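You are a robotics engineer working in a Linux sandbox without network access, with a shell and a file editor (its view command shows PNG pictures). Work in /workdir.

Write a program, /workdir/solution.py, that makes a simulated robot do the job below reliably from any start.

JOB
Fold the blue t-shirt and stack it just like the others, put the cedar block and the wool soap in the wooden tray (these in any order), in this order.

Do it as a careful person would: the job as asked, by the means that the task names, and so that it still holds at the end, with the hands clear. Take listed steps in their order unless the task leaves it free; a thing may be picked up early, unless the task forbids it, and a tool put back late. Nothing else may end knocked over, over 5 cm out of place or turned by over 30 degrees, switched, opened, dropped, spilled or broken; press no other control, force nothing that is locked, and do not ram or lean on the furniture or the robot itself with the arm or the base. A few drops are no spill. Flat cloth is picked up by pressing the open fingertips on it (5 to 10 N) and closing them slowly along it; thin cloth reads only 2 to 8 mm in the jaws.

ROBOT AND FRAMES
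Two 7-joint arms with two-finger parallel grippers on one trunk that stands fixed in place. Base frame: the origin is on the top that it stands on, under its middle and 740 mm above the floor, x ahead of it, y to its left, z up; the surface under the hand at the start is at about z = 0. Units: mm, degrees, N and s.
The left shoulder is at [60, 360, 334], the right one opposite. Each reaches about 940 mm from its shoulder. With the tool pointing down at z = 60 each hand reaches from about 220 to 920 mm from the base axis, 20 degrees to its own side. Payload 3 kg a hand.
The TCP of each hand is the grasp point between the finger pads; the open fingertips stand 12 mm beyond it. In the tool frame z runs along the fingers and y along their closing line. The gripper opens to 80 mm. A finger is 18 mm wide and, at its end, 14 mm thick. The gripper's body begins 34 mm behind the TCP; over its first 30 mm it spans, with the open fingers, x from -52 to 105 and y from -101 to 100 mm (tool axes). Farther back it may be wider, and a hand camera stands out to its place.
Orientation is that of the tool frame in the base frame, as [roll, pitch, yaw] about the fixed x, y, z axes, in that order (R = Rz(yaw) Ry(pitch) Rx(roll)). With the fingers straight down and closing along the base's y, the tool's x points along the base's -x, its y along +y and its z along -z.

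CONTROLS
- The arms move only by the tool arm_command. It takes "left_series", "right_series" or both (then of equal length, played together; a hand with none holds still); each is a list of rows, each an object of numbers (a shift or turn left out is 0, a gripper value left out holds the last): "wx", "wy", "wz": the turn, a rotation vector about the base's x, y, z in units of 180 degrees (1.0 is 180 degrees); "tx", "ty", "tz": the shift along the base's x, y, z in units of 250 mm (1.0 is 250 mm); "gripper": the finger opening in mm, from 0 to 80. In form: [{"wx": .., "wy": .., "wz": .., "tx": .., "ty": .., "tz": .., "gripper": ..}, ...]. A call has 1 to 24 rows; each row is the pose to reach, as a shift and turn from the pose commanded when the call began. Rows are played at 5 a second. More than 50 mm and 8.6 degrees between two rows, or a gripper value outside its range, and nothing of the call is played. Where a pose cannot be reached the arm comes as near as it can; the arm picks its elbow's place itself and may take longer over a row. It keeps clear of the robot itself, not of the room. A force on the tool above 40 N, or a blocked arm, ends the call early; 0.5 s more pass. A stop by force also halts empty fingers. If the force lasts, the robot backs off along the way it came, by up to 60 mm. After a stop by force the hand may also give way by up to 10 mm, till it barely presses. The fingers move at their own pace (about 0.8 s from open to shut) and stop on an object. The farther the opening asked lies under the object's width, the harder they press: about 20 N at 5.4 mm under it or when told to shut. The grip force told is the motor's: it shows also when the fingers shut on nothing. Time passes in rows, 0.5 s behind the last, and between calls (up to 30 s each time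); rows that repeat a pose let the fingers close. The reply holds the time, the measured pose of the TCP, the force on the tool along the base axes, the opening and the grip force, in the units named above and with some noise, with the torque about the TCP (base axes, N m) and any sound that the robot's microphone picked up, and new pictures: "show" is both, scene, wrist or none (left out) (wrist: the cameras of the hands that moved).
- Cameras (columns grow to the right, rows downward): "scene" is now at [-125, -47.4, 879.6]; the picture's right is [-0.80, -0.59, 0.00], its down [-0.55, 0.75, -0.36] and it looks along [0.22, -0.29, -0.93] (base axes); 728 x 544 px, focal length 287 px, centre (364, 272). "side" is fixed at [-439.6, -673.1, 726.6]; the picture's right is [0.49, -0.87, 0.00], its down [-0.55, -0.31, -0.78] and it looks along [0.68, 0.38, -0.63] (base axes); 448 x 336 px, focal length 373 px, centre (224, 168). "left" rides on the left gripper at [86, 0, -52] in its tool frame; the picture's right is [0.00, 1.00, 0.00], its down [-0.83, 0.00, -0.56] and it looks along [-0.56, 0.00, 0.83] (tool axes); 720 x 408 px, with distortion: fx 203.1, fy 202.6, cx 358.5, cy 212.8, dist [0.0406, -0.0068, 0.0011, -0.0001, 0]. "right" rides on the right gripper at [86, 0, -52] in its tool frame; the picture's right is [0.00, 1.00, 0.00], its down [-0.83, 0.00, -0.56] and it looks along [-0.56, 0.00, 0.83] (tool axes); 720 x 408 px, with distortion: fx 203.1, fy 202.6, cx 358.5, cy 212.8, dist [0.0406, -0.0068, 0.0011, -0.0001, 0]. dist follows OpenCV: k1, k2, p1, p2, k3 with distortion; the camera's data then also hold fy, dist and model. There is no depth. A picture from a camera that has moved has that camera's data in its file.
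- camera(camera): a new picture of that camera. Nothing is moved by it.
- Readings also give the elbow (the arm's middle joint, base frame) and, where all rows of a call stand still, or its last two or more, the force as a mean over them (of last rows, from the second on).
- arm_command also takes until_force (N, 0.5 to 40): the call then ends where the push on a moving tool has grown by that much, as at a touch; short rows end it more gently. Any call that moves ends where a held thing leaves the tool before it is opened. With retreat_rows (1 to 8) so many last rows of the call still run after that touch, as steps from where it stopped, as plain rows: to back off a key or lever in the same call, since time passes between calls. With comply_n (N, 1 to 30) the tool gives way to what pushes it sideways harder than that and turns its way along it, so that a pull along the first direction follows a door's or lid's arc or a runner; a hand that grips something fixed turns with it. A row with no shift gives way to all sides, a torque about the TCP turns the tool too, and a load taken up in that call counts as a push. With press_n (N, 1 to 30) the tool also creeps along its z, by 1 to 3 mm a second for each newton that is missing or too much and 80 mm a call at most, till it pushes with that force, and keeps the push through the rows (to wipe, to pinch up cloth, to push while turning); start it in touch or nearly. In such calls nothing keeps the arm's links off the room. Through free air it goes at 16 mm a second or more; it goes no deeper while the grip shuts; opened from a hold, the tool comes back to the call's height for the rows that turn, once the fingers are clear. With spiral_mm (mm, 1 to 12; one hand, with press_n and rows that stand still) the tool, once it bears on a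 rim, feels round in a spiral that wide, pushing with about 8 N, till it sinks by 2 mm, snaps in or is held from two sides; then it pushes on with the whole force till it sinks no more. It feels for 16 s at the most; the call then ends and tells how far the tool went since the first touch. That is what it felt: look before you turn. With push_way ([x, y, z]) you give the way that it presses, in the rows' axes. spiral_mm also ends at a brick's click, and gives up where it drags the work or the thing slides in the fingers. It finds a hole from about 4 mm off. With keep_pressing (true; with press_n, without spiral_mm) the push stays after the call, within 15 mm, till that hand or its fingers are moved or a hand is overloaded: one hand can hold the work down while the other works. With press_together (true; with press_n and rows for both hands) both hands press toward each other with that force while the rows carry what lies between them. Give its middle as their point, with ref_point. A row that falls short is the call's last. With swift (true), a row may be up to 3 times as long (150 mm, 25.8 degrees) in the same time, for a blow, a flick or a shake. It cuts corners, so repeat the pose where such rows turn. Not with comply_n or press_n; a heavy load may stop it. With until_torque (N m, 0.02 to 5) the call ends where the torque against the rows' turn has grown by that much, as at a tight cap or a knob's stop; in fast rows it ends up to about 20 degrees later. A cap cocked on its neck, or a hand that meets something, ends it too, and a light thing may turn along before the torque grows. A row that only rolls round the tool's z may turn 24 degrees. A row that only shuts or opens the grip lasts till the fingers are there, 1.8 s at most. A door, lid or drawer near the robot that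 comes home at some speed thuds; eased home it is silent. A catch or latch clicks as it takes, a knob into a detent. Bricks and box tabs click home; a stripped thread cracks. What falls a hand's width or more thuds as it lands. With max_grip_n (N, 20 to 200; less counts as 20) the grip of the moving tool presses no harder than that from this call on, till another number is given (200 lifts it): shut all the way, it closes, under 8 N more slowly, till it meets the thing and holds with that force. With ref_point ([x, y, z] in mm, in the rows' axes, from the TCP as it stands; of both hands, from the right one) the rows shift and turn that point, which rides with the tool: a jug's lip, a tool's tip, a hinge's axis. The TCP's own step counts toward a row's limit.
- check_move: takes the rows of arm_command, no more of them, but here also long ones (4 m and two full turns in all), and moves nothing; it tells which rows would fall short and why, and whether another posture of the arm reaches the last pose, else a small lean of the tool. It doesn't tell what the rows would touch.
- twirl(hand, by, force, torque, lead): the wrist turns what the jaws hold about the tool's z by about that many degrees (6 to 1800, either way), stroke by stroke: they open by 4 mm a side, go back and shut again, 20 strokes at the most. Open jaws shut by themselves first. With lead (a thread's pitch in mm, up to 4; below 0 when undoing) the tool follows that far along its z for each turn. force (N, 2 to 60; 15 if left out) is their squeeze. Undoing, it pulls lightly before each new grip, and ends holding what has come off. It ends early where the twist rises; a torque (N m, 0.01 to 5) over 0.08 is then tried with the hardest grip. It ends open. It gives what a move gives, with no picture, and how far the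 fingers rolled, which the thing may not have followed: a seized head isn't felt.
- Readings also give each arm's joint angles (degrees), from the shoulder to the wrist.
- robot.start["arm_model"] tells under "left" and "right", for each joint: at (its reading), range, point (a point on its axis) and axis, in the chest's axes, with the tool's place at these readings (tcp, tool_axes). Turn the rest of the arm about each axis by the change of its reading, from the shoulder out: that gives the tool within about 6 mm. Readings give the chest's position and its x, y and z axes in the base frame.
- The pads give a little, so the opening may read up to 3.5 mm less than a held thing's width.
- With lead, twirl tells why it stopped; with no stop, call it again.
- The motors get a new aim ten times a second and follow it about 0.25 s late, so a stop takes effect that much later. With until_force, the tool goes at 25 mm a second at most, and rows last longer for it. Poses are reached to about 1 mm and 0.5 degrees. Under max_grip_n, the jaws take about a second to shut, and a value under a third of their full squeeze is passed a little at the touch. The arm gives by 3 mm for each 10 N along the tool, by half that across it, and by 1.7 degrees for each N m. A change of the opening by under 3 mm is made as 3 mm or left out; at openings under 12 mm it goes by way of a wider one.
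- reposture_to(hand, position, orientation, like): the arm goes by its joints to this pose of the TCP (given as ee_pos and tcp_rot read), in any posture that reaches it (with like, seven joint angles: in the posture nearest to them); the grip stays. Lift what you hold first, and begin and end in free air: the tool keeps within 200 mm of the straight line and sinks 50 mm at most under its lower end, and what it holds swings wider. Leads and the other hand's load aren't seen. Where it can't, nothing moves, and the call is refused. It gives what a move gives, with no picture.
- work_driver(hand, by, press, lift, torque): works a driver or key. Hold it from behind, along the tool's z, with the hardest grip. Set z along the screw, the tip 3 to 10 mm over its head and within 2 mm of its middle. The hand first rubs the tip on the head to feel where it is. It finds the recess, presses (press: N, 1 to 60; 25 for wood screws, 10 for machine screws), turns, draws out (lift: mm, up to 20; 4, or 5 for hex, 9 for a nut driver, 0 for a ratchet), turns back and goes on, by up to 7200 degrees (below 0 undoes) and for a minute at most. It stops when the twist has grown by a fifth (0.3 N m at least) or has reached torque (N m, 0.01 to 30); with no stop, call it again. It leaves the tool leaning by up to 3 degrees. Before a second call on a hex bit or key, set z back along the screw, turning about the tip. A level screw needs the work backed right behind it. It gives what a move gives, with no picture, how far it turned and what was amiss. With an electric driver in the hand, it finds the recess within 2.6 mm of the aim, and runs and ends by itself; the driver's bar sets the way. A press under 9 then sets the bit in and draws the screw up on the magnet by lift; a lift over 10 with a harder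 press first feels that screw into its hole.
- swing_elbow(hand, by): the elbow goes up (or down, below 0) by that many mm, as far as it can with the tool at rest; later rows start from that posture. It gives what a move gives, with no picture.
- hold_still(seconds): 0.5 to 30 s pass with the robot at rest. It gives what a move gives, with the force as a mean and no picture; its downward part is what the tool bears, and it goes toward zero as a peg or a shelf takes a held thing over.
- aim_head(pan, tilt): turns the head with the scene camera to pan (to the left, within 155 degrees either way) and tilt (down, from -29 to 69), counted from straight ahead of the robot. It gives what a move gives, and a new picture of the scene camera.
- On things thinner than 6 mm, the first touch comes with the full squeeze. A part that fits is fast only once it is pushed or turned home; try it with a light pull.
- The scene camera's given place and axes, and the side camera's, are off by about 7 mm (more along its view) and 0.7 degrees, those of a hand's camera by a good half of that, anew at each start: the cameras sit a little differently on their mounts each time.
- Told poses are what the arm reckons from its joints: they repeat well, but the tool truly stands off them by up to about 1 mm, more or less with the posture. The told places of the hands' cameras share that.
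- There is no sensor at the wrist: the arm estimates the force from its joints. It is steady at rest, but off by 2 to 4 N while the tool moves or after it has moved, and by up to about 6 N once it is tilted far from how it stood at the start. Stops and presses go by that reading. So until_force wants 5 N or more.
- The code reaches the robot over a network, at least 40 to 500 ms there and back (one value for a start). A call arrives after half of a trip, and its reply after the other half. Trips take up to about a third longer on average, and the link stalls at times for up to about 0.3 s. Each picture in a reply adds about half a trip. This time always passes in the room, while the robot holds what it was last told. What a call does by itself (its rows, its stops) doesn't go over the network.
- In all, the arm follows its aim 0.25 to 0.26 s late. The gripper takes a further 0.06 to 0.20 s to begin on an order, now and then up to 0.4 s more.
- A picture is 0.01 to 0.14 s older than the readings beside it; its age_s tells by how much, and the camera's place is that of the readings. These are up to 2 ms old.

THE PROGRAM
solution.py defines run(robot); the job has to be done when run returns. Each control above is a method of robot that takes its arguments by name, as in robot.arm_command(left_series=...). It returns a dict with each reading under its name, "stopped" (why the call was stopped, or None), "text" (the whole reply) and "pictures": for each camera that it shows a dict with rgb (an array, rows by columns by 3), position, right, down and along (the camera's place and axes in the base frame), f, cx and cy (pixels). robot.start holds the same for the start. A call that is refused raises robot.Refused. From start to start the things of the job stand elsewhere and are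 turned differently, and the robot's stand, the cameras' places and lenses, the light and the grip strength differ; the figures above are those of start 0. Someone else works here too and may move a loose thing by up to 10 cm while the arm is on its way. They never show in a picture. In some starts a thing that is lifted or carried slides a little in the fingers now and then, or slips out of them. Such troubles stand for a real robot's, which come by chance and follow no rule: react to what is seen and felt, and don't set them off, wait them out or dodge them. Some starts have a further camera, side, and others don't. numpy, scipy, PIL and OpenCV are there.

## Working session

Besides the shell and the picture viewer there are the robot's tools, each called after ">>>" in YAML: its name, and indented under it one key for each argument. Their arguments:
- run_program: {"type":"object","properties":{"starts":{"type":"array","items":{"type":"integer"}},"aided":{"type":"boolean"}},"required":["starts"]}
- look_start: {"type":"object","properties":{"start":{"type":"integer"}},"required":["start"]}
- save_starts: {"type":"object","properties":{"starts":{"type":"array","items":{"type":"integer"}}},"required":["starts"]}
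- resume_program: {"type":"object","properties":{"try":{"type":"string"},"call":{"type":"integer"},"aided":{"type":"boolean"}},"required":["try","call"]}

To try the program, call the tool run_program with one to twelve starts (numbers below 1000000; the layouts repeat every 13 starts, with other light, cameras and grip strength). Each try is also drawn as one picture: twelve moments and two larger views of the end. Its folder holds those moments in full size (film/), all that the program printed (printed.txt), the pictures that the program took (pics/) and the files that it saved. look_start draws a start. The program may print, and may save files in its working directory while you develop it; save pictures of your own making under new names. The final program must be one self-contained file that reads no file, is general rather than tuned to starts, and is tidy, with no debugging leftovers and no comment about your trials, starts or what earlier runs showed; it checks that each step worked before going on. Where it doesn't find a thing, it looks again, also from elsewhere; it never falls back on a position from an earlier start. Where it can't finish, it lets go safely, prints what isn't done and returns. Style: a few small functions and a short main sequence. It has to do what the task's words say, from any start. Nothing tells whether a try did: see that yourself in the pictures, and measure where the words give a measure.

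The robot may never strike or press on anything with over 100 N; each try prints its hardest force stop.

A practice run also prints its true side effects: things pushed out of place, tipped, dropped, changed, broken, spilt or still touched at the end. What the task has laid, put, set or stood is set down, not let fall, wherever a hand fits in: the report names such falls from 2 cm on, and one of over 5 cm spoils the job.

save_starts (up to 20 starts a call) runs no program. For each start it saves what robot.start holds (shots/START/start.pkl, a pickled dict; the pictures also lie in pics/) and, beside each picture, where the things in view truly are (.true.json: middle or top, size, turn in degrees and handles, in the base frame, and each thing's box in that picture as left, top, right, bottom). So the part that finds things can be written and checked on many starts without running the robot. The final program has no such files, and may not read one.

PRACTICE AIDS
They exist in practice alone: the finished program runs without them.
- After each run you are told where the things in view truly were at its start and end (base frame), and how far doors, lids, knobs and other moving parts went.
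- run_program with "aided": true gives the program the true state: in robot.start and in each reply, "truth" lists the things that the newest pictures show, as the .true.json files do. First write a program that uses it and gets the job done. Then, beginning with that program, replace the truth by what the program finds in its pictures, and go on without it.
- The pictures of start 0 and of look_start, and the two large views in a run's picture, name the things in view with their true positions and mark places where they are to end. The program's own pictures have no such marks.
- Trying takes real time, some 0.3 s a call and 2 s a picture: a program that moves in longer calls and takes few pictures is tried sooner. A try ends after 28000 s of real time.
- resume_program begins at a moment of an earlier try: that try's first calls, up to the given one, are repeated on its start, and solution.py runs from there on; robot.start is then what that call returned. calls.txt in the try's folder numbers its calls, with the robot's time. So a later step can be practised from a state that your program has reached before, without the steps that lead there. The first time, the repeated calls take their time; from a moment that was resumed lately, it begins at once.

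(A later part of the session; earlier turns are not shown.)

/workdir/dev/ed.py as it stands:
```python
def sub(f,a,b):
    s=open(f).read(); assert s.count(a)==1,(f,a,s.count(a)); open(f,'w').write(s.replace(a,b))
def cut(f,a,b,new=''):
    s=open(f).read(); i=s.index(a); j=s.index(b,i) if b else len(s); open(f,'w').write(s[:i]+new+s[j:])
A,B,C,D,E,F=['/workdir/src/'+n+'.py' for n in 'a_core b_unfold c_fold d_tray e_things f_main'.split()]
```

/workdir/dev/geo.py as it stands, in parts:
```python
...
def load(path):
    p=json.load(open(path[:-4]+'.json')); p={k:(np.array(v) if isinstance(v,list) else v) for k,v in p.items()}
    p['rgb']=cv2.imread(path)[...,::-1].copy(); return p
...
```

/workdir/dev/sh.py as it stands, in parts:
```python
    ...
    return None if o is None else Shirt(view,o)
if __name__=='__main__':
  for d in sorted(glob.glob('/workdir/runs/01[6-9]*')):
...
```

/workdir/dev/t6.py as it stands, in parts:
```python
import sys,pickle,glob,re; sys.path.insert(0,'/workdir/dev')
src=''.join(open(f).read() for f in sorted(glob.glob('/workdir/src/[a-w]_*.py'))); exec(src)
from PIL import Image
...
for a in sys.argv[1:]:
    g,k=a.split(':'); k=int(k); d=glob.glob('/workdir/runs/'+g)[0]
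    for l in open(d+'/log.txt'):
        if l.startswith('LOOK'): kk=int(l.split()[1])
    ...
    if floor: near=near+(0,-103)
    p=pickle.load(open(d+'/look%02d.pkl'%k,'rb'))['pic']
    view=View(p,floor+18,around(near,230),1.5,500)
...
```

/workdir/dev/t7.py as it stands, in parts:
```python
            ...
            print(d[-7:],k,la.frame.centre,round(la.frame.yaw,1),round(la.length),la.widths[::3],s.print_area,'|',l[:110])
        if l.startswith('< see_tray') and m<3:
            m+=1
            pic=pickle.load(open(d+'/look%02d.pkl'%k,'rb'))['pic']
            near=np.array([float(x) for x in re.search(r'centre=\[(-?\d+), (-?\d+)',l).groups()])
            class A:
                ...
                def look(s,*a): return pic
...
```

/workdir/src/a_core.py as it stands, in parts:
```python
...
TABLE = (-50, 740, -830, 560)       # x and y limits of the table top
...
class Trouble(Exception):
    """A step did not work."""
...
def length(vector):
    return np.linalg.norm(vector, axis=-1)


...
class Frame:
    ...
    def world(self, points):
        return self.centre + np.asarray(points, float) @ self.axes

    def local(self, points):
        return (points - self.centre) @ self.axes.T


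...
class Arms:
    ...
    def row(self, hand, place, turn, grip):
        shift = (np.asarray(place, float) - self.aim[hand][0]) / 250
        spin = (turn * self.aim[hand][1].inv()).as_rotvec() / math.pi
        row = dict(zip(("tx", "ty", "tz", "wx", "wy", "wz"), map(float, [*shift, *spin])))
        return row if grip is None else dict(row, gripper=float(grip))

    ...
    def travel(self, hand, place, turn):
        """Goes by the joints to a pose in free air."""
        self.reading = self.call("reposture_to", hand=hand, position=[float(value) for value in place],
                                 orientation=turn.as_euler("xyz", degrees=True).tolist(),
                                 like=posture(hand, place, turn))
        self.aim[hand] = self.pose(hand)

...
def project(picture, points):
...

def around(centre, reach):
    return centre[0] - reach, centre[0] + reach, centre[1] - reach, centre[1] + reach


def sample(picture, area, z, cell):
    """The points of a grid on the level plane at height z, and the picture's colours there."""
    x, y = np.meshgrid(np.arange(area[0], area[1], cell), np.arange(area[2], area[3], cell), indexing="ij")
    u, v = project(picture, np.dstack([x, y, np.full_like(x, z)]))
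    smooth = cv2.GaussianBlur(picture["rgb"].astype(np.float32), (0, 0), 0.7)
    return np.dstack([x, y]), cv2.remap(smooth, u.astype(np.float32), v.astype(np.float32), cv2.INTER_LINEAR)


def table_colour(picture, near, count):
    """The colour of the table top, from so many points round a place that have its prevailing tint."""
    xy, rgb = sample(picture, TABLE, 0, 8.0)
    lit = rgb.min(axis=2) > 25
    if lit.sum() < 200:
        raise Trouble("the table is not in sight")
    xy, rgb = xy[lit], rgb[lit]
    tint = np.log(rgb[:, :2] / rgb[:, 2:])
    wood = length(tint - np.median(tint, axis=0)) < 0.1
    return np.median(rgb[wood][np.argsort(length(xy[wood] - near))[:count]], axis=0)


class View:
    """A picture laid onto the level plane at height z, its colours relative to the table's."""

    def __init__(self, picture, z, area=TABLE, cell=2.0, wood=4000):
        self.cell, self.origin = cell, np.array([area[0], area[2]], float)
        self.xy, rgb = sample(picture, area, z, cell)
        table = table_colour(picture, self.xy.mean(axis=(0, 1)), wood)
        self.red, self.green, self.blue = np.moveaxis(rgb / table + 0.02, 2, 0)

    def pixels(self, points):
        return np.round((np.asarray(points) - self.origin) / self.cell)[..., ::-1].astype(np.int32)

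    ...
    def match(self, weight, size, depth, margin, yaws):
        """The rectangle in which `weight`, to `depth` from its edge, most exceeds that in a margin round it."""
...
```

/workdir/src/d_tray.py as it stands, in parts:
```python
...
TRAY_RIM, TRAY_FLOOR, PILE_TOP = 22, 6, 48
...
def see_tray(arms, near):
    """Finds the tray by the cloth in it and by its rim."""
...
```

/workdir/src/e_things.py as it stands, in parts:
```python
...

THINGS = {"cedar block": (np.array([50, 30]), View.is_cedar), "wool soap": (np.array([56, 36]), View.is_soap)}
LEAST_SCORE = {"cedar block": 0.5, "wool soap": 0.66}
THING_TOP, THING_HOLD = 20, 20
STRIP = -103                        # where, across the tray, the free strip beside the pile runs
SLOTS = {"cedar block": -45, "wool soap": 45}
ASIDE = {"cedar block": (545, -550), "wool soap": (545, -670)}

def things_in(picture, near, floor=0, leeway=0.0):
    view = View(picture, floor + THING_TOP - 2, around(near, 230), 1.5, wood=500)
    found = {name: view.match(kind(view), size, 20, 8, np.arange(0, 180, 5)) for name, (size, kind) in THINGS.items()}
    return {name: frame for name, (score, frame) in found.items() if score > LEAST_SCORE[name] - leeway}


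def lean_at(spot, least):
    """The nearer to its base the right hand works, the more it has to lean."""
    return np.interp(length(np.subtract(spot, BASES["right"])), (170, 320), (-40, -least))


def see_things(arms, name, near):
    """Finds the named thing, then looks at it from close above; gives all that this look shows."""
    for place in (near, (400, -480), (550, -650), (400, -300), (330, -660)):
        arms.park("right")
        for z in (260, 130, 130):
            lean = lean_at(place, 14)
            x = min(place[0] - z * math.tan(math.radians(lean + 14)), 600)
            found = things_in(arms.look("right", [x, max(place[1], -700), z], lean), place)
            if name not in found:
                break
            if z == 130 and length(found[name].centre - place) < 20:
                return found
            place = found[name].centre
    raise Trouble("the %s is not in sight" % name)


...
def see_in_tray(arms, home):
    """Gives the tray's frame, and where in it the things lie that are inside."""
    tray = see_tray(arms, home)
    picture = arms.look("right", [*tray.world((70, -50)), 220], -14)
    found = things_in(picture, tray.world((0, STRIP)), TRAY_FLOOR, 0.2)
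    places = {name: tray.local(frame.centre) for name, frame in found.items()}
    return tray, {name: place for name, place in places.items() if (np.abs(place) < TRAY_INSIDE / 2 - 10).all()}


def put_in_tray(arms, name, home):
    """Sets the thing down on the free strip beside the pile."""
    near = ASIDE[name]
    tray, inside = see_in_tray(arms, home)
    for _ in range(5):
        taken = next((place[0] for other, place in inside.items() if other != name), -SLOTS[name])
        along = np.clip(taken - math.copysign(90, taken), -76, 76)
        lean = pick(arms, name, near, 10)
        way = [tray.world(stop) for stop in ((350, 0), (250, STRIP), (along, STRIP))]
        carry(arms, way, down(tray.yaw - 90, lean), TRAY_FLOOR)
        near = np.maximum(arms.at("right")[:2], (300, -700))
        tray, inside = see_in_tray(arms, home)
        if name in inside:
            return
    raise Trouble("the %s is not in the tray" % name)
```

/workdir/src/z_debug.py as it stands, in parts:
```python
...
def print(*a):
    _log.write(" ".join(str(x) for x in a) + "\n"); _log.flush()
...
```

View /workdir/pics/t.png

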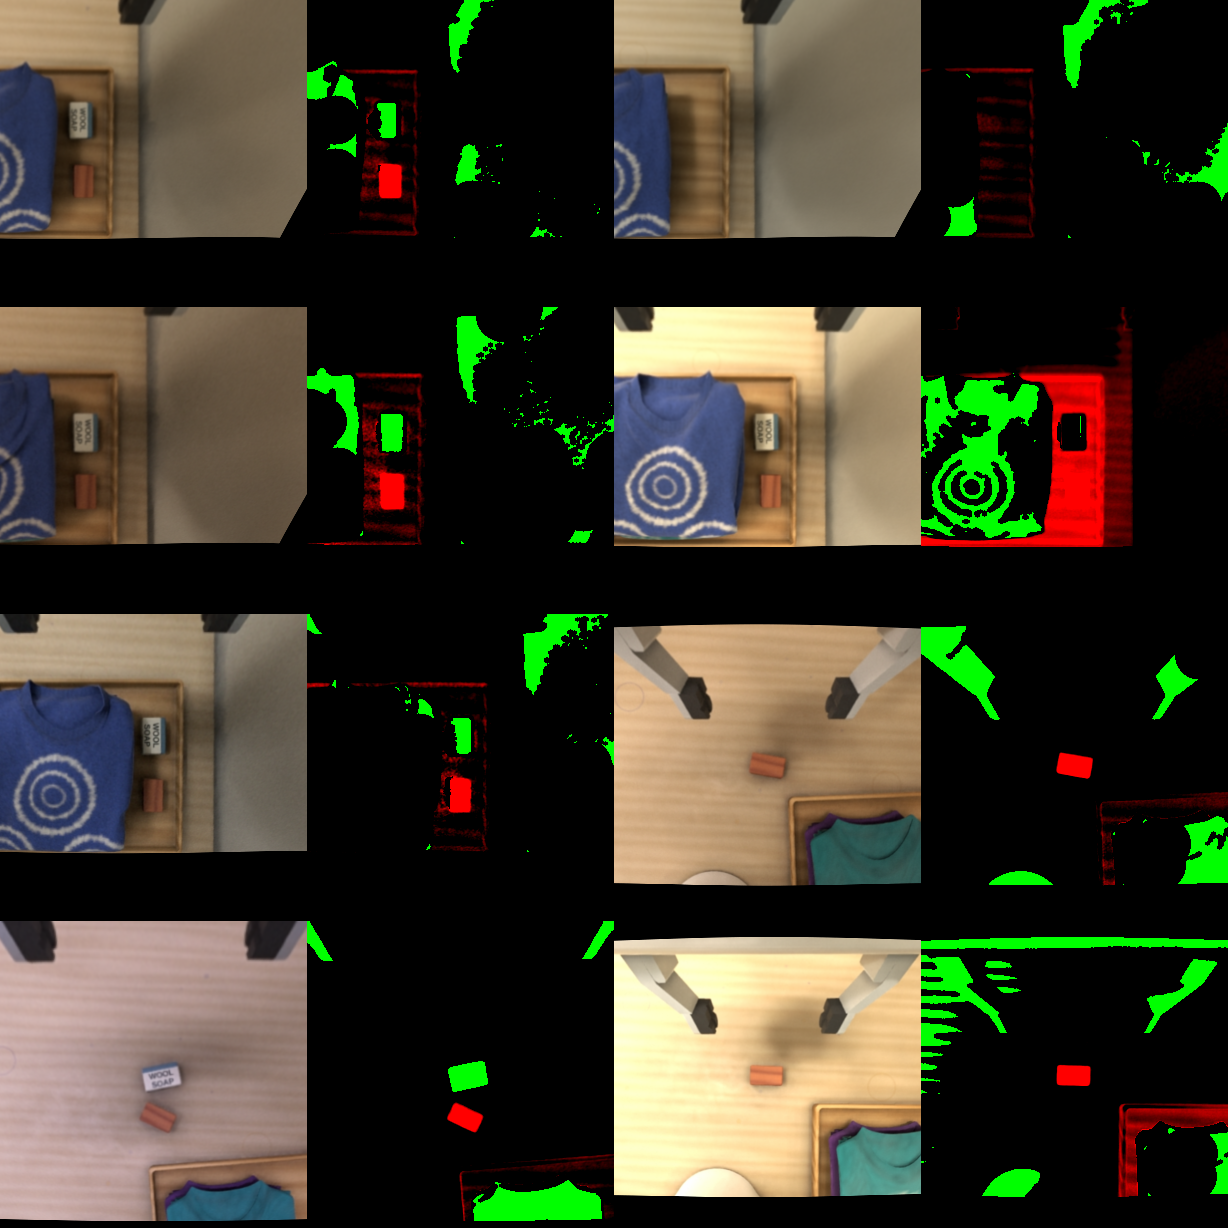

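```bash
cd /workdir && python3 - <<'EOF'
exec(open('dev/ed.py').read())
cut(A,'def table_colour','class View','''def wood_colour(picture, area):
    """The colour of what has the prevailing tint in this area of the table."""
    rgb = sample(picture, area, 0, 6.0)[1].reshape(-1, 3)
    rgb = rgb[rgb.min(axis=1) > 12]
    if len(rgb) < 50:
        raise Trouble("the table is not in sight")
    tint = np.log(rgb[:, :2] / rgb[:, 2:])
    return np.median(rgb[np.argsort(length(tint - np.median(tint, axis=0)))[:len(rgb) // 2]], axis=0)


''')
sub(A,'''    """A picture laid onto the level plane at height z, its colours relative to the table's."""

    def __init__(self, picture, z, area=TABLE, cell=2.0, wood=4000):''','''    """A picture laid onto the level plane at height z, its colours relative to those of the wood."""

    def __init__(self, picture, z, area=TABLE, cell=2.0, wood=TABLE):''')
sub(A,'''        table = table_colour(picture, self.xy.mean(axis=(0, 1)), wood)
        self.red, self.green, self.blue = np.moveaxis(rgb / table + 0.02, 2, 0)''','''        self.red, self.green, self.blue = np.moveaxis(rgb / wood_colour(picture, wood) + 0.02, 2, 0)''')
sub(A,'''def around(centre, reach):
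    return centre[0] - reach, centre[0] + reach, centre[1] - reach, centre[1] + reach
''','''def around(centre, reach):
    (x_low, y_low), (x_high, y_high) = np.subtract(centre, reach), np.add(centre, reach)
    return x_low, x_high, y_low, y_high
''')
cut(E,'def things_in','def lean_at','''def things_in(picture, near, reach=(110, 110), floor=0):
    """The things that lie within reach of a place."""
    view = View(picture, floor + THING_TOP - 2, around(near, np.add(reach, 70)), 1.5, around(near, reach))
    within = (np.abs(view.xy - near) < reach).all(axis=2)
    found = {name: view.match(kind(view) * within, size, 20, 8, np.arange(0, 180, 5))
             for name, (size, kind) in THINGS.items()}
    return {name: frame for name, (score, frame) in found.items() if score > LEAST_SCORE[name]}


''')
EOF
cat > dev/t5.py <<'EOF'
import sys,glob,pickle,re; sys.path.insert(0,'/workdir/dev')
exec(''.join(open(f).read() for f in sorted(glob.glob('/workdir/src/[a-w]_*.py'))).replace("return {name: frame for name, (score, frame) in found.items() if score > LEAST_SCORE[name]}","return found"))
np.set_printoptions(precision=0,suppress=True,linewidth=200)
from multiprocessing import Pool
FAR=float(sys.argv[2]) if len(sys.argv)>2 else 190
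NEAR=float(sys.argv[3]) if len(sys.argv)>3 else 120
def job(a):
    f,near,floor=a
    d=pickle.load(open(f,'rb')); t={x['name']:x for x in d['truth'] or []}
    if not t: return []
    reach=np.array((129,41)) if floor else np.ones(2)*(FAR if d['pic']['position'][2]>250 else NEAR)
    r=things_in(d['pic'],near,reach,floor); out=[]
    for n,(s,fr) in r.items():
        e=length(fr.centre-t[n]['centre'][:2]) if n in t else -1
        inv = n in t and (np.abs(np.array(t[n]['centre'][:2])-near)<reach-(15 if floor else 30)).all()
        out.append((f[-20:-4],floor,n,float(s),float(e),inv))
    return out
def jobs_of(g):
  jobs=[]
  for d in sorted(glob.glob('/workdir/runs/'+g)):
    for l in open(d+'/log.txt'):
        if l.startswith('LOOK'): k=int(l.split()[1])
        if l.startswith('< see_tray'): tray=np.array([float(x) for x in re.search(r'centre=\[(-?\d+), (-?\d+)',l).groups()])
        m=re.match(r'> things_in pic [\[(]([-0-9.]+), ?([-0-9.]+)[\])] ?(.*)',l)
        if m:
            fl=6 if re.search(r'(^| )6( |$)',m[3]) else 0
            jobs.append((d+'/look%02d.pkl'%k,tray+(0,-103) if fl else np.array([float(m[1]),float(m[2])]),fl))
  return jobs
if __name__=='__main__':
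  R=sum(Pool(2).map(job,jobs_of(sys.argv[1])),[])
  for n in THINGS:
    for fl in (0,6):
        good=sorted((round(s,2),f,round(e)) for f,fo,m,s,e,inv in R if m==n and fo==fl and 0<=e<12 and inv)
        bad=sorted(((round(s,2),f,round(e)) for f,fo,m,s,e,inv in R if m==n and fo==fl and not 0<=e<12),reverse=True)
        miss=[(f,round(s,2),round(e)) for f,fo,m,s,e,inv in R if m==n and fo==fl and inv and not 0<=e<12]
        print(n,fl,len(good),'lowest good',good[:4],'\n     highest bad',bad[:5],'\n     miss',miss[:5])
EOF
python3 dev/t5.py '03[0-6]*'
```

```text
cedar block 0 101 lowest good [(0.77, '2_start74/look14', 3), (0.78, '5_start84/look30', 5), (0.79, '2_start74/look28', 3), (0.79, '6_start89/look29', 2)] 
     highest bad [(0.23, '2_start71/look20', 27), (0.21, '2_start74/look15', 24), (0.19, '2_start77/look14', 39), (0.18, '5_start82/look39', 167), (0.07, '2_start72/look15', 356)] 
     miss []
cedar block 6 44 lowest good [(0.55, '5_start84/look32', 5), (0.6, '5_start81/look32', 8), (0.6, '5_start81/look34', 8), (0.6, '5_start84/look34', 4)] 
     highest bad [(0.0, '6_start93/look27', 635), (0.0, '6_start92/look47', 306), (0.0, '6_start92/look43', 379), (0.0, '6_start92/look39', 645), (0.0, '6_start90/look27', 630)] 
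     miss [('5_start82/look42', 0.0, 134)]
wool soap 0 102 lowest good [(0.74, '6_start92/look49', 11), (0.75, '5_start82/look40', 1), (0.78, '5_start84/look29', 6), (0.78, '6_start86/look13', 9)] 
     highest bad [(0.63, '6_start90/look29', 28), (0.63, '6_start89/look29', 14), (0.63, '5_start82/look30', 13), (0.62, '6_start88/look29', 25), (0.61, '6_start93/look29', 19)] 
     miss []
wool soap 6 15 lowest good [(0.66, '5_start82/look42', 5), (0.79, '6_start86/look45', 10), (0.8, '6_start89/look37', 3), (0.82, '5_start84/look40', 7)] 
     highest bad [(0.29, '6_start89/look33', 445), (0.26, '6_start88/look27', 337), (0.26, '6_start86/look35', 353), (0.21, '6_start86/look41', 311), (0.2, '6_start86/look37', 351)] 
     miss []
```

```bash
cd /workdir && sed -i 's/if m==n and fo==fl and not 0<=e<12),reverse=True)/if m==n and fo==fl and not 0<=e<40),reverse=True)/' dev/t5.py && python3 dev/t5.py '03[0-6]*' 190 120;  python3 dev/t5.py '03[0-6]*' 190 190
```

```text
cedar block 0 101 lowest good [(0.77, '2_start74/look14', 3), (0.78, '5_start84/look30', 5), (0.79, '2_start74/look28', 3), (0.79, '6_start89/look29', 2)] 
     highest bad [(0.18, '5_start82/look39', 167), (0.07, '2_start72/look15', 356), (0.01, '2_start77/look15', 354), (0.01, '2_start71/look21', 352), (0.0, '6_start93/look35', 331)] 
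     miss []
cedar block 6 44 lowest good [(0.55, '5_start84/look32', 5), (0.6, '5_start81/look32', 8), (0.6, '5_start81/look34', 8), (0.6, '5_start84/look34', 4)] 
     highest bad [(0.0, '6_start93/look27', 635), (0.0, '6_start92/look47', 306), (0.0, '6_start92/look43', 379), (0.0, '6_start92/look39', 645), (0.0, '6_start90/look27', 630)] 
     miss [('5_start82/look42', 0.0, 134)]
wool soap 0 102 lowest good [(0.74, '6_start92/look49', 11), (0.75, '5_start82/look40', 1), (0.78, '5_start84/look29', 6), (0.78, '6_start86/look13', 9)] 
     highest bad [(0.5, '6_start86/look14', 372), (0.48, '6_start92/look26', 359), (0.48, '5_start82/look15', 370), (0.46, '5_start85/look14', 344), (0.45, '6_start90/look15', 198)] 
     miss []
wool soap 6 15 lowest good [(0.66, '5_start82/look42', 5), (0.79, '6_start86/look45', 10), (0.8, '6_start89/look37', 3), (0.82, '5_start84/look40', 7)] 
     highest bad [(0.29, '6_start89/look33', 445), (0.26, '6_start88/look27', 337), (0.26, '6_start86/look35', 353), (0.21, '6_start86/look41', 311), (0.2, '6_start86/look37', 351)] 
     miss []
cedar block 0 104 lowest good [(0.46, '5_start82/look40', 3), (0.77, '2_start74/look14', 3), (0.78, '5_start84/look30', 4), (0.79, '2_start74/look28', 2)] 
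     highest bad [(0.3, '2_start77/look15', 43), (0.2, '2_start72/look16', 45), (0.18, '5_start82/look39', 167), (0.07, '2_start72/look15', 356), (0.0, '6_start93/look35', 297)] 
     miss []
cedar block 6 44 lowest good [(0.55, '5_start84/look32', 5), (0.6, '5_start81/look32', 8), (0.6, '5_start81/look34', 8), (0.6, '5_start84/look34', 4)] 
     highest bad [(0.0, '6_start93/look27', 635), (0.0, '6_start92/look47', 306), (0.0, '6_start92/look43', 379), (0.0, '6_start92/look39', 645), (0.0, '6_start90/look27', 630)] 
     miss [('5_start82/look42', 0.0, 134)]
wool soap 0 116 lowest good [(0.71, '6_start86/look13', 8), (0.76, '6_start90/look13', 5), (0.77, '5_start84/look30', 11), (0.77, '6_start92/look49', 10)] 
     highest bad [(0.69, '5_start78/look43', 399), (0.68, '5_start85/look15', 401), (0.66, '6_start89/look15', 142), (0.66, '5_start83/look38', 377), (0.66, '5_start81/look16', 412)] 
     miss [('5_start82/look40', 0.55, 239)]
wool soap 6 15 lowest good [(0.66, '5_start82/look42', 5), (0.79, '6_start86/look45', 10), (0.8, '6_start89/look37', 3), (0.82, '5_start84/look40', 7)] 
     highest bad [(0.29, '6_start89/look33', 445), (0.26, '6_start88/look27', 337), (0.26, '6_start86/look35', 353), (0.21, '6_start86/look41', 311), (0.2, '6_start86/look37', 351)] 
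     miss []
```

```bash
cd /workdir && python3 - <<'EOF'
exec(open('dev/ed.py').read())
sub(E,'''THINGS = {"cedar block": (np.array([50, 30]), View.is_cedar), "wool soap": (np.array([56, 36]), View.is_soap)}
LEAST_SCORE = {"cedar block": 0.5, "wool soap": 0.66}''','''THINGS = {"cedar block": (np.array([50, 30]), View.is_cedar), "wool soap": (np.array([56, 36]), View.is_soap)}
LEAST_SCORE = {"cedar block": 0.38, "wool soap": 0.56}''')
sub(E,'def things_in(picture, near, reach=(110, 110), floor=0):','def things_in(picture, near, reach, floor=0):')
sub(E,'for z in (260, 130, 130):','for z, reach in ((260, 190), (130, 120), (130, 120)):')
sub(E,'[x, max(place[1], -700), z], lean), place)','[x, max(place[1], -700), z], lean), place, reach)')
cut(E,'    """Gives the tray\'s frame, and where','def put_in_tray','''    """Gives the tray's frame, and where in it the things lie that are on the free strip."""
    tray = see_tray(arms, home)
    picture = arms.look("right", [*tray.world((70, -50)), 220], -14)
    found = things_in(picture, tray.world((0, STRIP)), STRIP_REACH, TRAY_FLOOR)
    return tray, {name: tray.local(frame.centre) for name, frame in found.items()}


''')
sub(E,'''STRIP = -103                        # where, across the tray, the free strip beside the pile runs
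''','''STRIP, STRIP_REACH = -103, (129, 41)    # where across the tray the free strip beside the pile runs; half its size
''')
EOF
grep -n "SLOTS" src/*.py; python3 - <<'EOF'
import re
s=open('/workdir/dev/t7.py').read()
EOF
timeout 500 python3 dev/t7.py '036*'
```

```text
src/e_things.py:9:SLOTS = {"cedar block": -45, "wool soap": 45}
src/e_things.py:107:        taken = next((place[0] for other, place in inside.items() if other != name), -SLOTS[name])
start86 8 [628.  -6.] -1.7 441 [318. 316. 316. 316. 318. 318.] 0.0 |   layout Frame<centre=[628, -6] yaw=-1.67 axes=[[1, 0], [0, 1]]> len 441 widths [318, 316, 318, 316, 318, 318]
   tray [ 115. -624.] [ 115. -624.]
   tray [ 114. -625.] [ 116. -625.]
   tray [232. -46.] [232. -46.]
start87 8 [628.  43.] 5.2 430 [315. 316. 321. 322. 320. 322.] 0.0 |   layout Frame<centre=[628, 43] yaw=5.28 axes=[[1, 0], [0, 1]]> len 430 widths [315, 316, 321, 322, 321, 322] 
   tray [ 106. -627.] [ 106. -627.]
   tray [ 106. -627.] [ 106. -627.]
   tray [254. -28.] [253. -28.]
start88 8 [634. -21.] -2.6 426 [315. 313. 313. 315. 313. 315.] 0.0 |   layout Frame<centre=[634, -21] yaw=-2.66 axes=[[1, 0], [0, 1]]> len 426 widths [315, 313, 313, 315, 313, 315
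   tray [ 104. -641.] [ 104. -641.]
   tray [ 104. -640.] [ 104. -639.]
   tray [252. -50.] [252. -50.]
start89 8 [628.  -2.] -0.2 410 [302. 304. 304. 310. 310. 314.] 0.0 |   layout Frame<centre=[628, -2] yaw=-0.194 axes=[[1, 0], [0, 1]]> len 410 widths [302, 304, 304, 310, 310, 314
   tray [ 118. -632.] [ 118. -632.]
   tray [ 119. -632.] [ 119. -630.]
   tray [256. -36.] [256. -36.]
start90 8 [650. -12.] -1.3 427 [314. 312. 314. 316. 316. 316.] 0.0 |   layout Frame<centre=[650, -12] yaw=-1.27 axes=[[1, 0], [0, 1]]> len 427 widths [314, 312, 314, 316, 316, 316
   tray [ 129. -660.] [ 129. -660.]
   tray [ 128. -660.] [ 128. -662.]
   tray [259. -44.] [259. -44.]
start91 7 [620.  25.] 4.3 425 [312. 313. 315. 316. 319. 320.] 0.0 |   layout Frame<centre=[620, 25] yaw=4.38 axes=[[1, 0], [0, 1]]> len 425 widths [312, 313, 315, 317, 319, 320] 
start92 8 [574.  28.] -9.7 397 [308. 306. 304. 300. 296. 337.] 0.0 |   layout Frame<centre=[574, 28] yaw=-9.76 axes=[[1, 0], [0, 1]]> len 397 widths [308, 306, 304, 300, 296, 337]
start92 20 [634.  13.] 0.9 400 [298. 304. 306. 310. 312. 312.] 0.0 |   layout Frame<centre=[634, 13] yaw=0.837 axes=[[1, 0], [0, 1]]> len 400 widths [298, 304, 306, 310, 312, 312]
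   tray [ 117. -610.] [ 118. -612.]
   tray [ 118. -610.] [ 118. -610.]
   tray [258. -29.] [258. -28.]
start93 8 [632. -14.] 3.0 396 [313. 315. 315. 317. 317. 317.] 0.0 |   layout Frame<centre=[632, -14] yaw=3.04 axes=[[1, 0], [0, 1]]> len 396 widths [313, 315, 315, 317, 317, 317]
   tray [ 120. -649.] [ 120. -649.]
   tray [ 118. -650.] [ 118. -650.]
   tray [276. -45.] [275. -45.]
```

```bash
cd /workdir && cat dev/big.py; python3 dev/big.py 2 4 160,690,-270,270 5 '036*89:7,8' '036*92:7,8,19,20' '036*93:7,8' '036*86:7,8' '036*87:7,8' '036*88:7,8' '036*90:7,8'; grep -A14 "^> draw_sleeves" runs/036_start{89,92,93}/log.txt | grep -E "STOP|#.* l .* r " | cut -c1-330 | sed 's/q\[[^]]*\]//g' | sed 's/STOP(stopped in row \([0-9]*\)[^)]*)[^)]*)/STOP\1/'
```

```text
"""big.py cell cols box(x0,x1,y0,y1) z run:look ... : montage of chosen looks"""
import sys,glob; sys.path.insert(0,'/workdir/dev')
from looks import *
s=float(sys.argv[1]); cols=int(sys.argv[2]); box=tuple(map(int,sys.argv[3].split(','))); z=float(sys.argv[4])
ims=[]
for a in sys.argv[5:]:
    g,ks=a.split(':')
    for d in sorted(glob.glob('/workdir/runs/'+g)):
        fs=sorted(glob.glob(d+'/look*.pkl'))
        for k in ks.split(','):
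            k=int(k); f=fs[k] if k<0 else d+'/look%02d.pkl'%k
            if os.path.exists(f): ims.append(tile(f,box,s,z))
h,w=ims[0].shape[:2]
mont(ims,'/workdir/pics/t.png',cols,w,h)
runs/036_start89/log.txt-    #75 188   l [332, 212, 48] w35.6 f[1, 0, -1]  r [364, -193, 48] w36.1 f[0, -1, 1] 
runs/036_start89/log.txt-    #76 190   l [333, 212, 15] w35.5 f[-2, -2, 6]  r [364, -193, 16] w36.0 f[-3, -2, 13] 
runs/036_start89/log.txt-    #77 192   l [334, 194, 16] w3.0 f[-2, 0, 6]  r [365, -176, 17] w3.2 f[0, -4, 13] 
runs/036_start89/log.txt-    #78 193   l [333, 194, 30] w3.0 f[-1, -1, 0]  r [363, -176, 29] w3.2 f[0, 0, 0] 
runs/036_start89/log.txt-    #79 196   l [325, 226, 30] w3.0 f[-1, 0, -1]  r [334, -225, 30] w3.2 f[1, 1, 1] 
runs/036_start89/log.txt-    #80 197   l [326, 226, 17] w3.0 f[-2, 0, 0]  r [335, -226, 17] w3.2 f[0, -1, 2] 
runs/036_start89/log.txt-    #81 199   l [325, 246, 51] w17.0 f[-1, 0, 0]  r [336, -246, 50] w17.3 f[1, -1, 0] 
runs/036_start89/log.txt-    #82 201   l [360, 246, 160] w80.0 f[-1, -1, 2]  r [359, -246, 160] w79.6 f[0, -1, 0] 
runs/036_start92/log.txt-    #75 175   l [368, 165, 49] w35.5 f[-1, 1, 1]  r [336, -196, 49] w36.1 f[-1, -1, 0] 
runs/036_start92/log.txt-    #76 176   l [368, 165, 18] w35.7 f[-1, 1, 12]  r [336, -195, 16] w35.9 f[-4, -2, 8] 
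runs/036_start92/log.txt-    #77 178   l [369, 148, 18] w0.0 f[-1, 5, 14]  r [337, -178, 16] w4.2 f[-2, -3, 7] 
runs/036_start92/log.txt-    #81 183   l [367, 141, 30] w1.9 f[0, 0, 0]  r [336, -178, 30] w3.8 f[-1, 0, -1] 
runs/036_start92/log.txt-    #82 187  STOP8 l [327, 213, 31] w2.1 f[-1, -6, 0]  r [320, -221, 30] w2.9 f[-1, 5, 0] 
runs/036_start92/log.txt-    #83 188   l [328, 213, 18] w2.1 f[-1, -6, 4]  r [320, -222, 18] w2.9 f[-1, 7, 1] 
runs/036_start92/log.txt-    #84 190   l [327, 235, 50] w16.0 f[-1, 1, 1]  r [320, -244, 51] w17.0 f[-3, 0, -1] 
runs/036_start92/log.txt-    #85 192   l [354, 235, 160] w80.0 f[-2, 1, -1]  r [357, -244, 160] w79.8 f[-3, 1, 0] 
runs/036_start92/log.txt-    #230 522   l [348, 169, 49] w36.3 f[0, 1, 1]  r [324, -219, 49] w35.7 f[-4, 0, -1] 
runs/036_start92/log.txt-    #231 524   l [349, 168, 18] w36.3 f[0, 2, 14]  r [324, -219, 16] w35.9 f[-4, 0, 7] 
runs/036_start92/log.txt-    #232 526   l [350, 152, 18] w4.2 f[-1, 4, 14]  r [325, -202, 16] w3.1 f[-2, -1, 6] 
runs/036_start92/log.txt-    #233 527   l [348, 152, 30] w2.9 f[-1, -1, 1]  r [324, -202, 30] w3.1 f[-2, 2, -2] 
runs/036_start92/log.txt-    #234 530   l [338, 219, 30] w2.9 f[-1, 0, 1]  r [340, -232, 30] w3.1 f[-2, -1, 0] 
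runs/036_start92/log.txt-    #235 531   l [339, 220, 18] w2.9 f[-2, 0, 5]  r [340, -231, 18] w3.1 f[-2, 0, 0] 
runs/036_start92/log.txt-    #236 533   l [338, 240, 51] w17.0 f[-1, 0, 0]  r [340, -252, 51] w17.4 f[-2, 0, -1] 
runs/036_start92/log.txt-    #237 534   l [356, 239, 160] w80.0 f[-1, 0, 2]  r [361, -252, 160] w79.8 f[-5, 1, 1] 
runs/036_start93/log.txt-    #75 169   l [330, 196, 49] w36.0 f[0, -3, 3]  r [348, -251, 49] w36.5 f[2, 2, 2] 
runs/036_start93/log.txt-    #76 171   l [331, 196, 15] w35.7 f[0, 0, 6]  r [348, -250, 16] w36.5 f[0, 0, 6] 
runs/036_start93/log.txt-    #77 172   l [331, 178, 16] w3.2 f[0, 0, 5]  r [348, -233, 17] w3.5 f[1, -2, 3] 
runs/036_start93/log.txt-    #78 174   l [331, 178, 30] w2.6 f[-1, -1, 0]  r [347, -232, 30] w3.5 f[2, 0, 0] 
runs/036_start93/log.txt-    #79 176   l [334, 196, 30] w2.6 f[0, -2, 1]  r [357, -253, 30] w3.5 f[0, 0, 0] 
runs/036_start93/log.txt-    #80 177   l [333, 197, 18] w2.6 f[0, -2, 3]  r [356, -254, 18] w3.5 f[1, 0, 1] 
runs/036_start93/log.txt-    #81 178   l [332, 217, 51] w16.5 f[0, -1, 0]  r [357, -274, 52] w17.4 f[0, 0, 0] 
runs/036_start93/log.txt-    #82 180   l [346, 217, 160] w79.5 f[0, -1, 2]  r [369, -274, 161] w79.5 f[1, 0, 1] 
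```

View /workdir/pics/t.png

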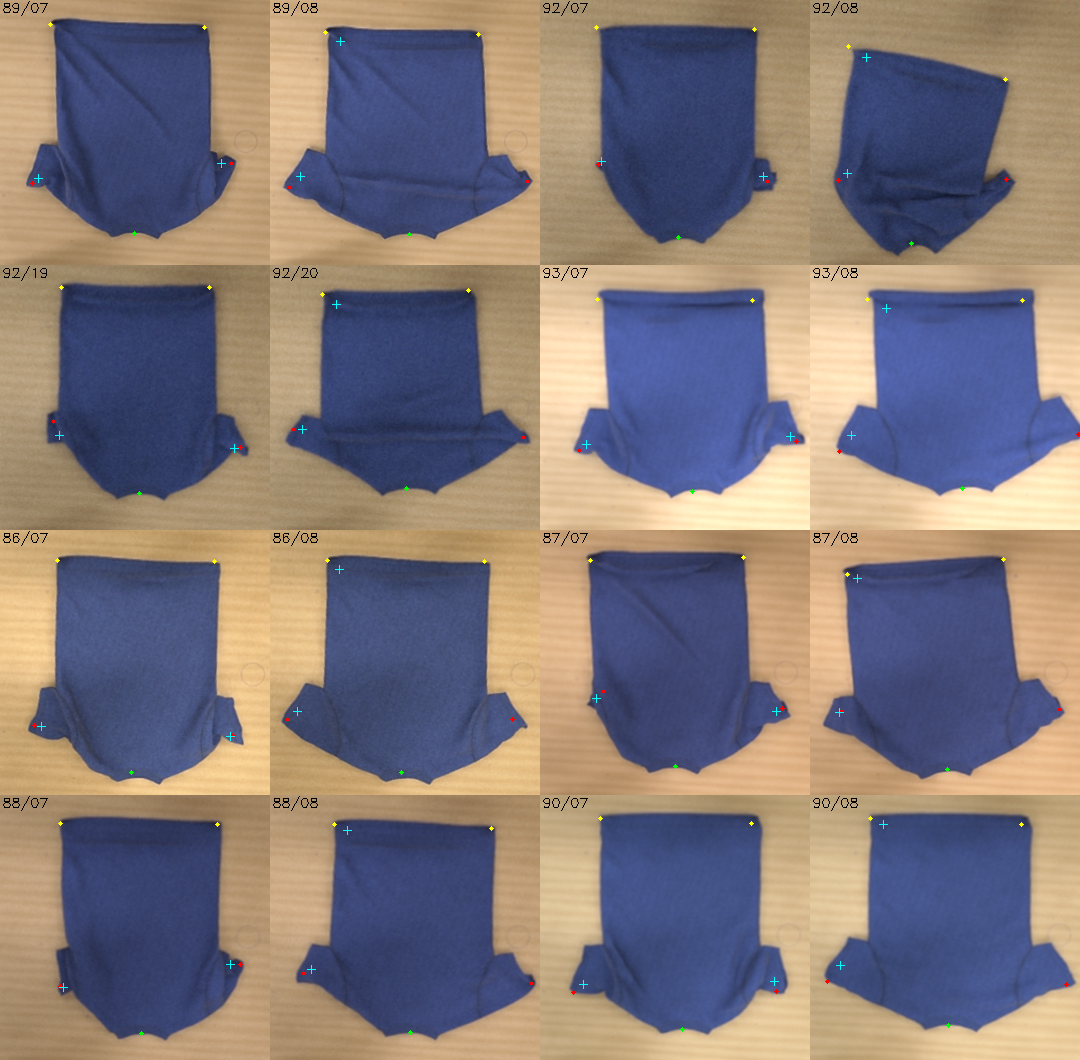

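```bash
cd /workdir && cat > dev/thick.py <<'EOF'
import sys,glob,re
for d in sorted(sum((glob.glob('/workdir/runs/'+g) for g in sys.argv[1].split(',')),[])):
    L=open(d+'/log.txt').read().split('\n'); top=None; rec=None; lays=[]; before=None
    for i,l in enumerate(L):
        if l.startswith('LOOK'):
            m=re.search(r', ([0-9.]+)\)\]$',l); top=float(m[1]) if m else None; k=int(l.split()[1])
        if l.startswith('  layout'): lay=re.search(r'len (\d+).*sleeves (.*)',l).groups()
        if l.startswith('> draw_sleeves'): before=lay[0]
        if l.startswith('> fold_side') and l.strip().endswith('left'): rec=dict(k=k,before=before,flat=lay,ftop=top); before=None
        if l.startswith('> fold_in_half') and rec: rec.update(band=lay[0],btop=top)
        if l.startswith('< see_packet') and rec and 'pk' not in rec: rec.update(pk=lay[0],ptop=top)
        if l.startswith('< stack ') and rec: rec.update(stop=top); print(d[-11:],*rec.values()); rec=None
EOF
python3 dev/thick.py '02[5-9]*,03*'
```

```text
032_start71 14 None ('425', '[-321, 230] [-291, -228]') 27.0 432 54.0 212 43.0 81.0
032_start72 9 None ('428', '[-325, 243] [-322, -247]') 21.0 432 39.0 215 38.0 79.0
032_start74 9 None ('431', '[-332, 238] [-322, -246]') 19.0 434 32.0 205 34.0 80.0
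032_start77 8 None ('423', '[-319, 225] [-298, -217]') 34.0 423 45.0 210 42.0 88.0
035_start81 9 None ('430', '[-321, 236] [-332, -248]') 23.0 432 30.0 208 43.0 82.0
035_start82 9 None ('396', '[-286, 238] [-274, -202]') 34.0 410 45.0 199 40.0 83.0
035_start83 31 None ('403', '[-294, 236] [-297, -201]') 37.0 411 49.0 200 52.0 53.0
035_start84 9 None ('421', '[-315, 238] [-319, -242]') 20.0 424 37.0 202 47.0 82.0
035_start85 8 None ('426', '[-312, 220] [-295, -252]') 20.0 431 35.0 213 35.0 80.0
036_start86 8 441 ('441', '[-327, 241] [-319, -241]') 20.0 441 38.0 210 48.0 83.0
036_start87 8 438 ('430', '[-306, 226] [-326, -248]') 23.0 432 40.0 210 40.0 85.0
036_start88 8 435 ('426', '[-323, 221] [-311, -249]') 26.0 430 37.0 210 45.0 81.0
036_start89 8 425 ('410', '[-311, 241] [-299, -249]') 21.0 420 31.0 199 43.0 79.0
036_start90 8 435 ('427', '[-325, 242] [-328, -252]') 23.0 431 39.0 212 36.0 81.0
036_start92 20 420 ('400', '[-291, 228] [-298, -252]') 23.0 413 30.0 198 37.0 93.0
036_start93 8 401 ('396', '[-292, 244] [-290, -249]') 21.0 404 35.0 201 39.0 81.0
```

View /workdir/runs/036_start92/film.png

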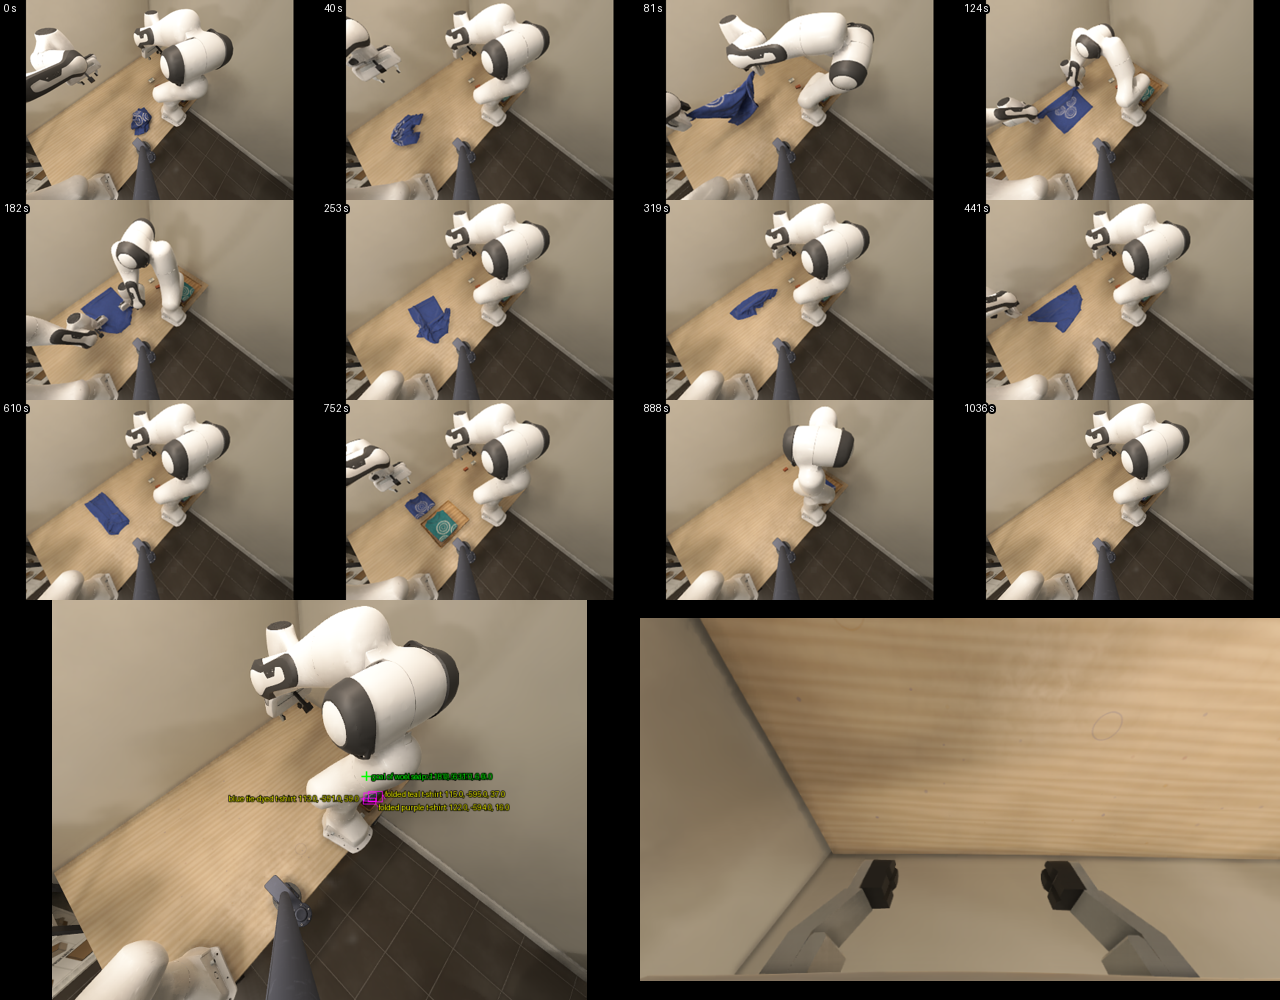

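```bash
cd /workdir && ls runs/036_start92/film runs/036_start92/pics | head -40; sed -n '/^> draw_onto/,/^< stack/p' runs/036_start92/log.txt | cut -c1-220 | sed 's/q\[[^]]*\]//g'
```

```text
runs/036_start92/film:
00_0s.png
01_40s.png
02_81s.png
03_124s.png
04_182s.png
05_253s.png
06_319s.png
07_441s.png
08_610s.png
09_752s.png
10_888s.png
11_1036s.png

runs/036_start92/pics:
000_left.json
000_left.png
000_right.json
000_right.png
000_scene.json
000_scene.png
000_side.json
000_side.png
005_left.json
005_left.png
009_left.json
009_left.png
024_left.json
024_left.png
039_left.json
039_left.png
057_left.json
057_left.png
076_left.json
076_left.png
093_left.json
093_left.png
114_left.json
114_left.png
134_left.json
> draw_onto  Layout<shirt=Shirt<centre=[538, 13] print_area=4428> frame=Frame<centre=[636, 15] yaw=1.68 axes=[[1, 0], [0, 1]]> length=198> Frame<centre=[250, 1] yaw=0 axes=[[1, 0], [0, 1]]> 
> scoop  {left:((466,79.3),R,[-1, 0]),right:((470,-58.6),R,[-1, 0])} 18 46 
    #347 757 reposture_to  l [442, 78, 138] w79.8 f[-1, 0, 0] 
    #348 759 reposture_to  r [445, -59, 137] w79.8 f[-2, -1, 1] 
    #349 760   l [442, 80, 53] w45.8 f[-1, 1, 0]  r [446, -60, 54] w45.8 f[-3, 1, 2] 
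    #350 761   l [442, 79, 20] w45.6 f[-2, 2, 7]  r [446, -60, 20] w45.8 f[-3, 1, 6] 
    #351 764   l [465, 80, 22] w6.9 f[-4, 0, 11]  r [468, -58, 21] w7.3 f[-6, 2, 6] 
    #352 769   l [196, 71, 81] w6.5 f[1, 0, 2]  r [197, -69, 81] w6.7 f[-1, 1, 2] 
    #353 770   l [188, 71, 75] w6.5 f[1, 0, 3]  r [188, -68, 75] w6.9 f[-2, 0, 2] 
    #354 772   l [157, 71, 108] w36.5 f[0, -1, 1]  r [158, -70, 108] w37.0 f[-2, 0, 0] 
    #355 773   l [194, 71, 160] w80.0 f[-2, -1, 1]  r [191, -69, 160] w80.0 f[-1, 0, -2] 
    #356 775 reposture_to  l [430, 481, 300] w80.0 f[-1, -1, 2] 
    #357 778 reposture_to  r [430, -481, 300] w80.0 f[-2, 0, 0] 
> see_tray  [258, -28] 
    #358 780 reposture_to  r [318, -28, 330] w80.0 f[-1, 1, 1] 
LOOK 34 #359 [([[354, 40, 53], [350, -51, 57], [264, 46, 60], [234, -4, 62]], [357, -8, 53], 93.0)]
< see_tray Frame<centre=[258, -28] yaw=0 axes=[[1, 0], [0, 1]]>
> extent  Frame<centre=[258, -28] yaw=0 axes=[[1, 0], [0, 1]]> 68 is_blue 
    #360 789 reposture_to  r [430, -480, 300] w80.0 f[-1, 0, 1] 
    #361 791 reposture_to  l [328, 8, 330] w80.0 f[-1, -1, 2] 
LOOK 35 #362 [([[354, 40, 53], [350, -51, 57], [264, 46, 60], [234, -4, 62]], [357, -8, 53], 93.0)]
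    #363 794 reposture_to  l [430, 480, 300] w80.0 f[-1, 0, 1] 
< extent [[-102, -66], [101, 124]]
< stack True
```

```bash
cd /workdir && python3 - <<'EOF'
import pickle,cv2,numpy as np,glob,re
exec(''.join(open(f).read() for f in sorted(glob.glob('/workdir/src/[a-w]_*.py'))))
ims=[]
for s in (92,87,86,93):
    d='runs/036_start%d'%s; row=[]
    L=open(d+'/log.txt').read().split('\n'); ks=[]; on=False
    for l in L:
        if l.startswith('> draw_onto'): on=True
        if on and l.startswith('LOOK'): ks.append(int(l.split()[1]))
    for k in (ks[1],ks[5],ks[6],ks[-1]):
        D=pickle.load(open(d+'/look%02d.pkl'%k,'rb')); p=D['pic']; t={x['name']:x for x in D['truth']}
        c=np.array(t['blue tie-dyed t-shirt']['centre']) if 'blue tie-dyed t-shirt' in t else np.array([115,-590,60.])
        u,v=project(p,c[None]); u,v=int(u[0]),int(v[0]); r=int(np.clip(203*150/length(c-p['position']),50,150))
        im=cv2.copyMakeBorder(p['rgb'],300,300,300,300,0)[v+300-r:v+300+r,u+300-r:u+300+r]
        row.append(cv2.resize(im,(330,330),interpolation=cv2.INTER_CUBIC)[...,::-1])
    ims.append(np.hstack(row))
cv2.imwrite('pics/u.png',np.vstack(ims))
EOF
```

```text
(no output)
```

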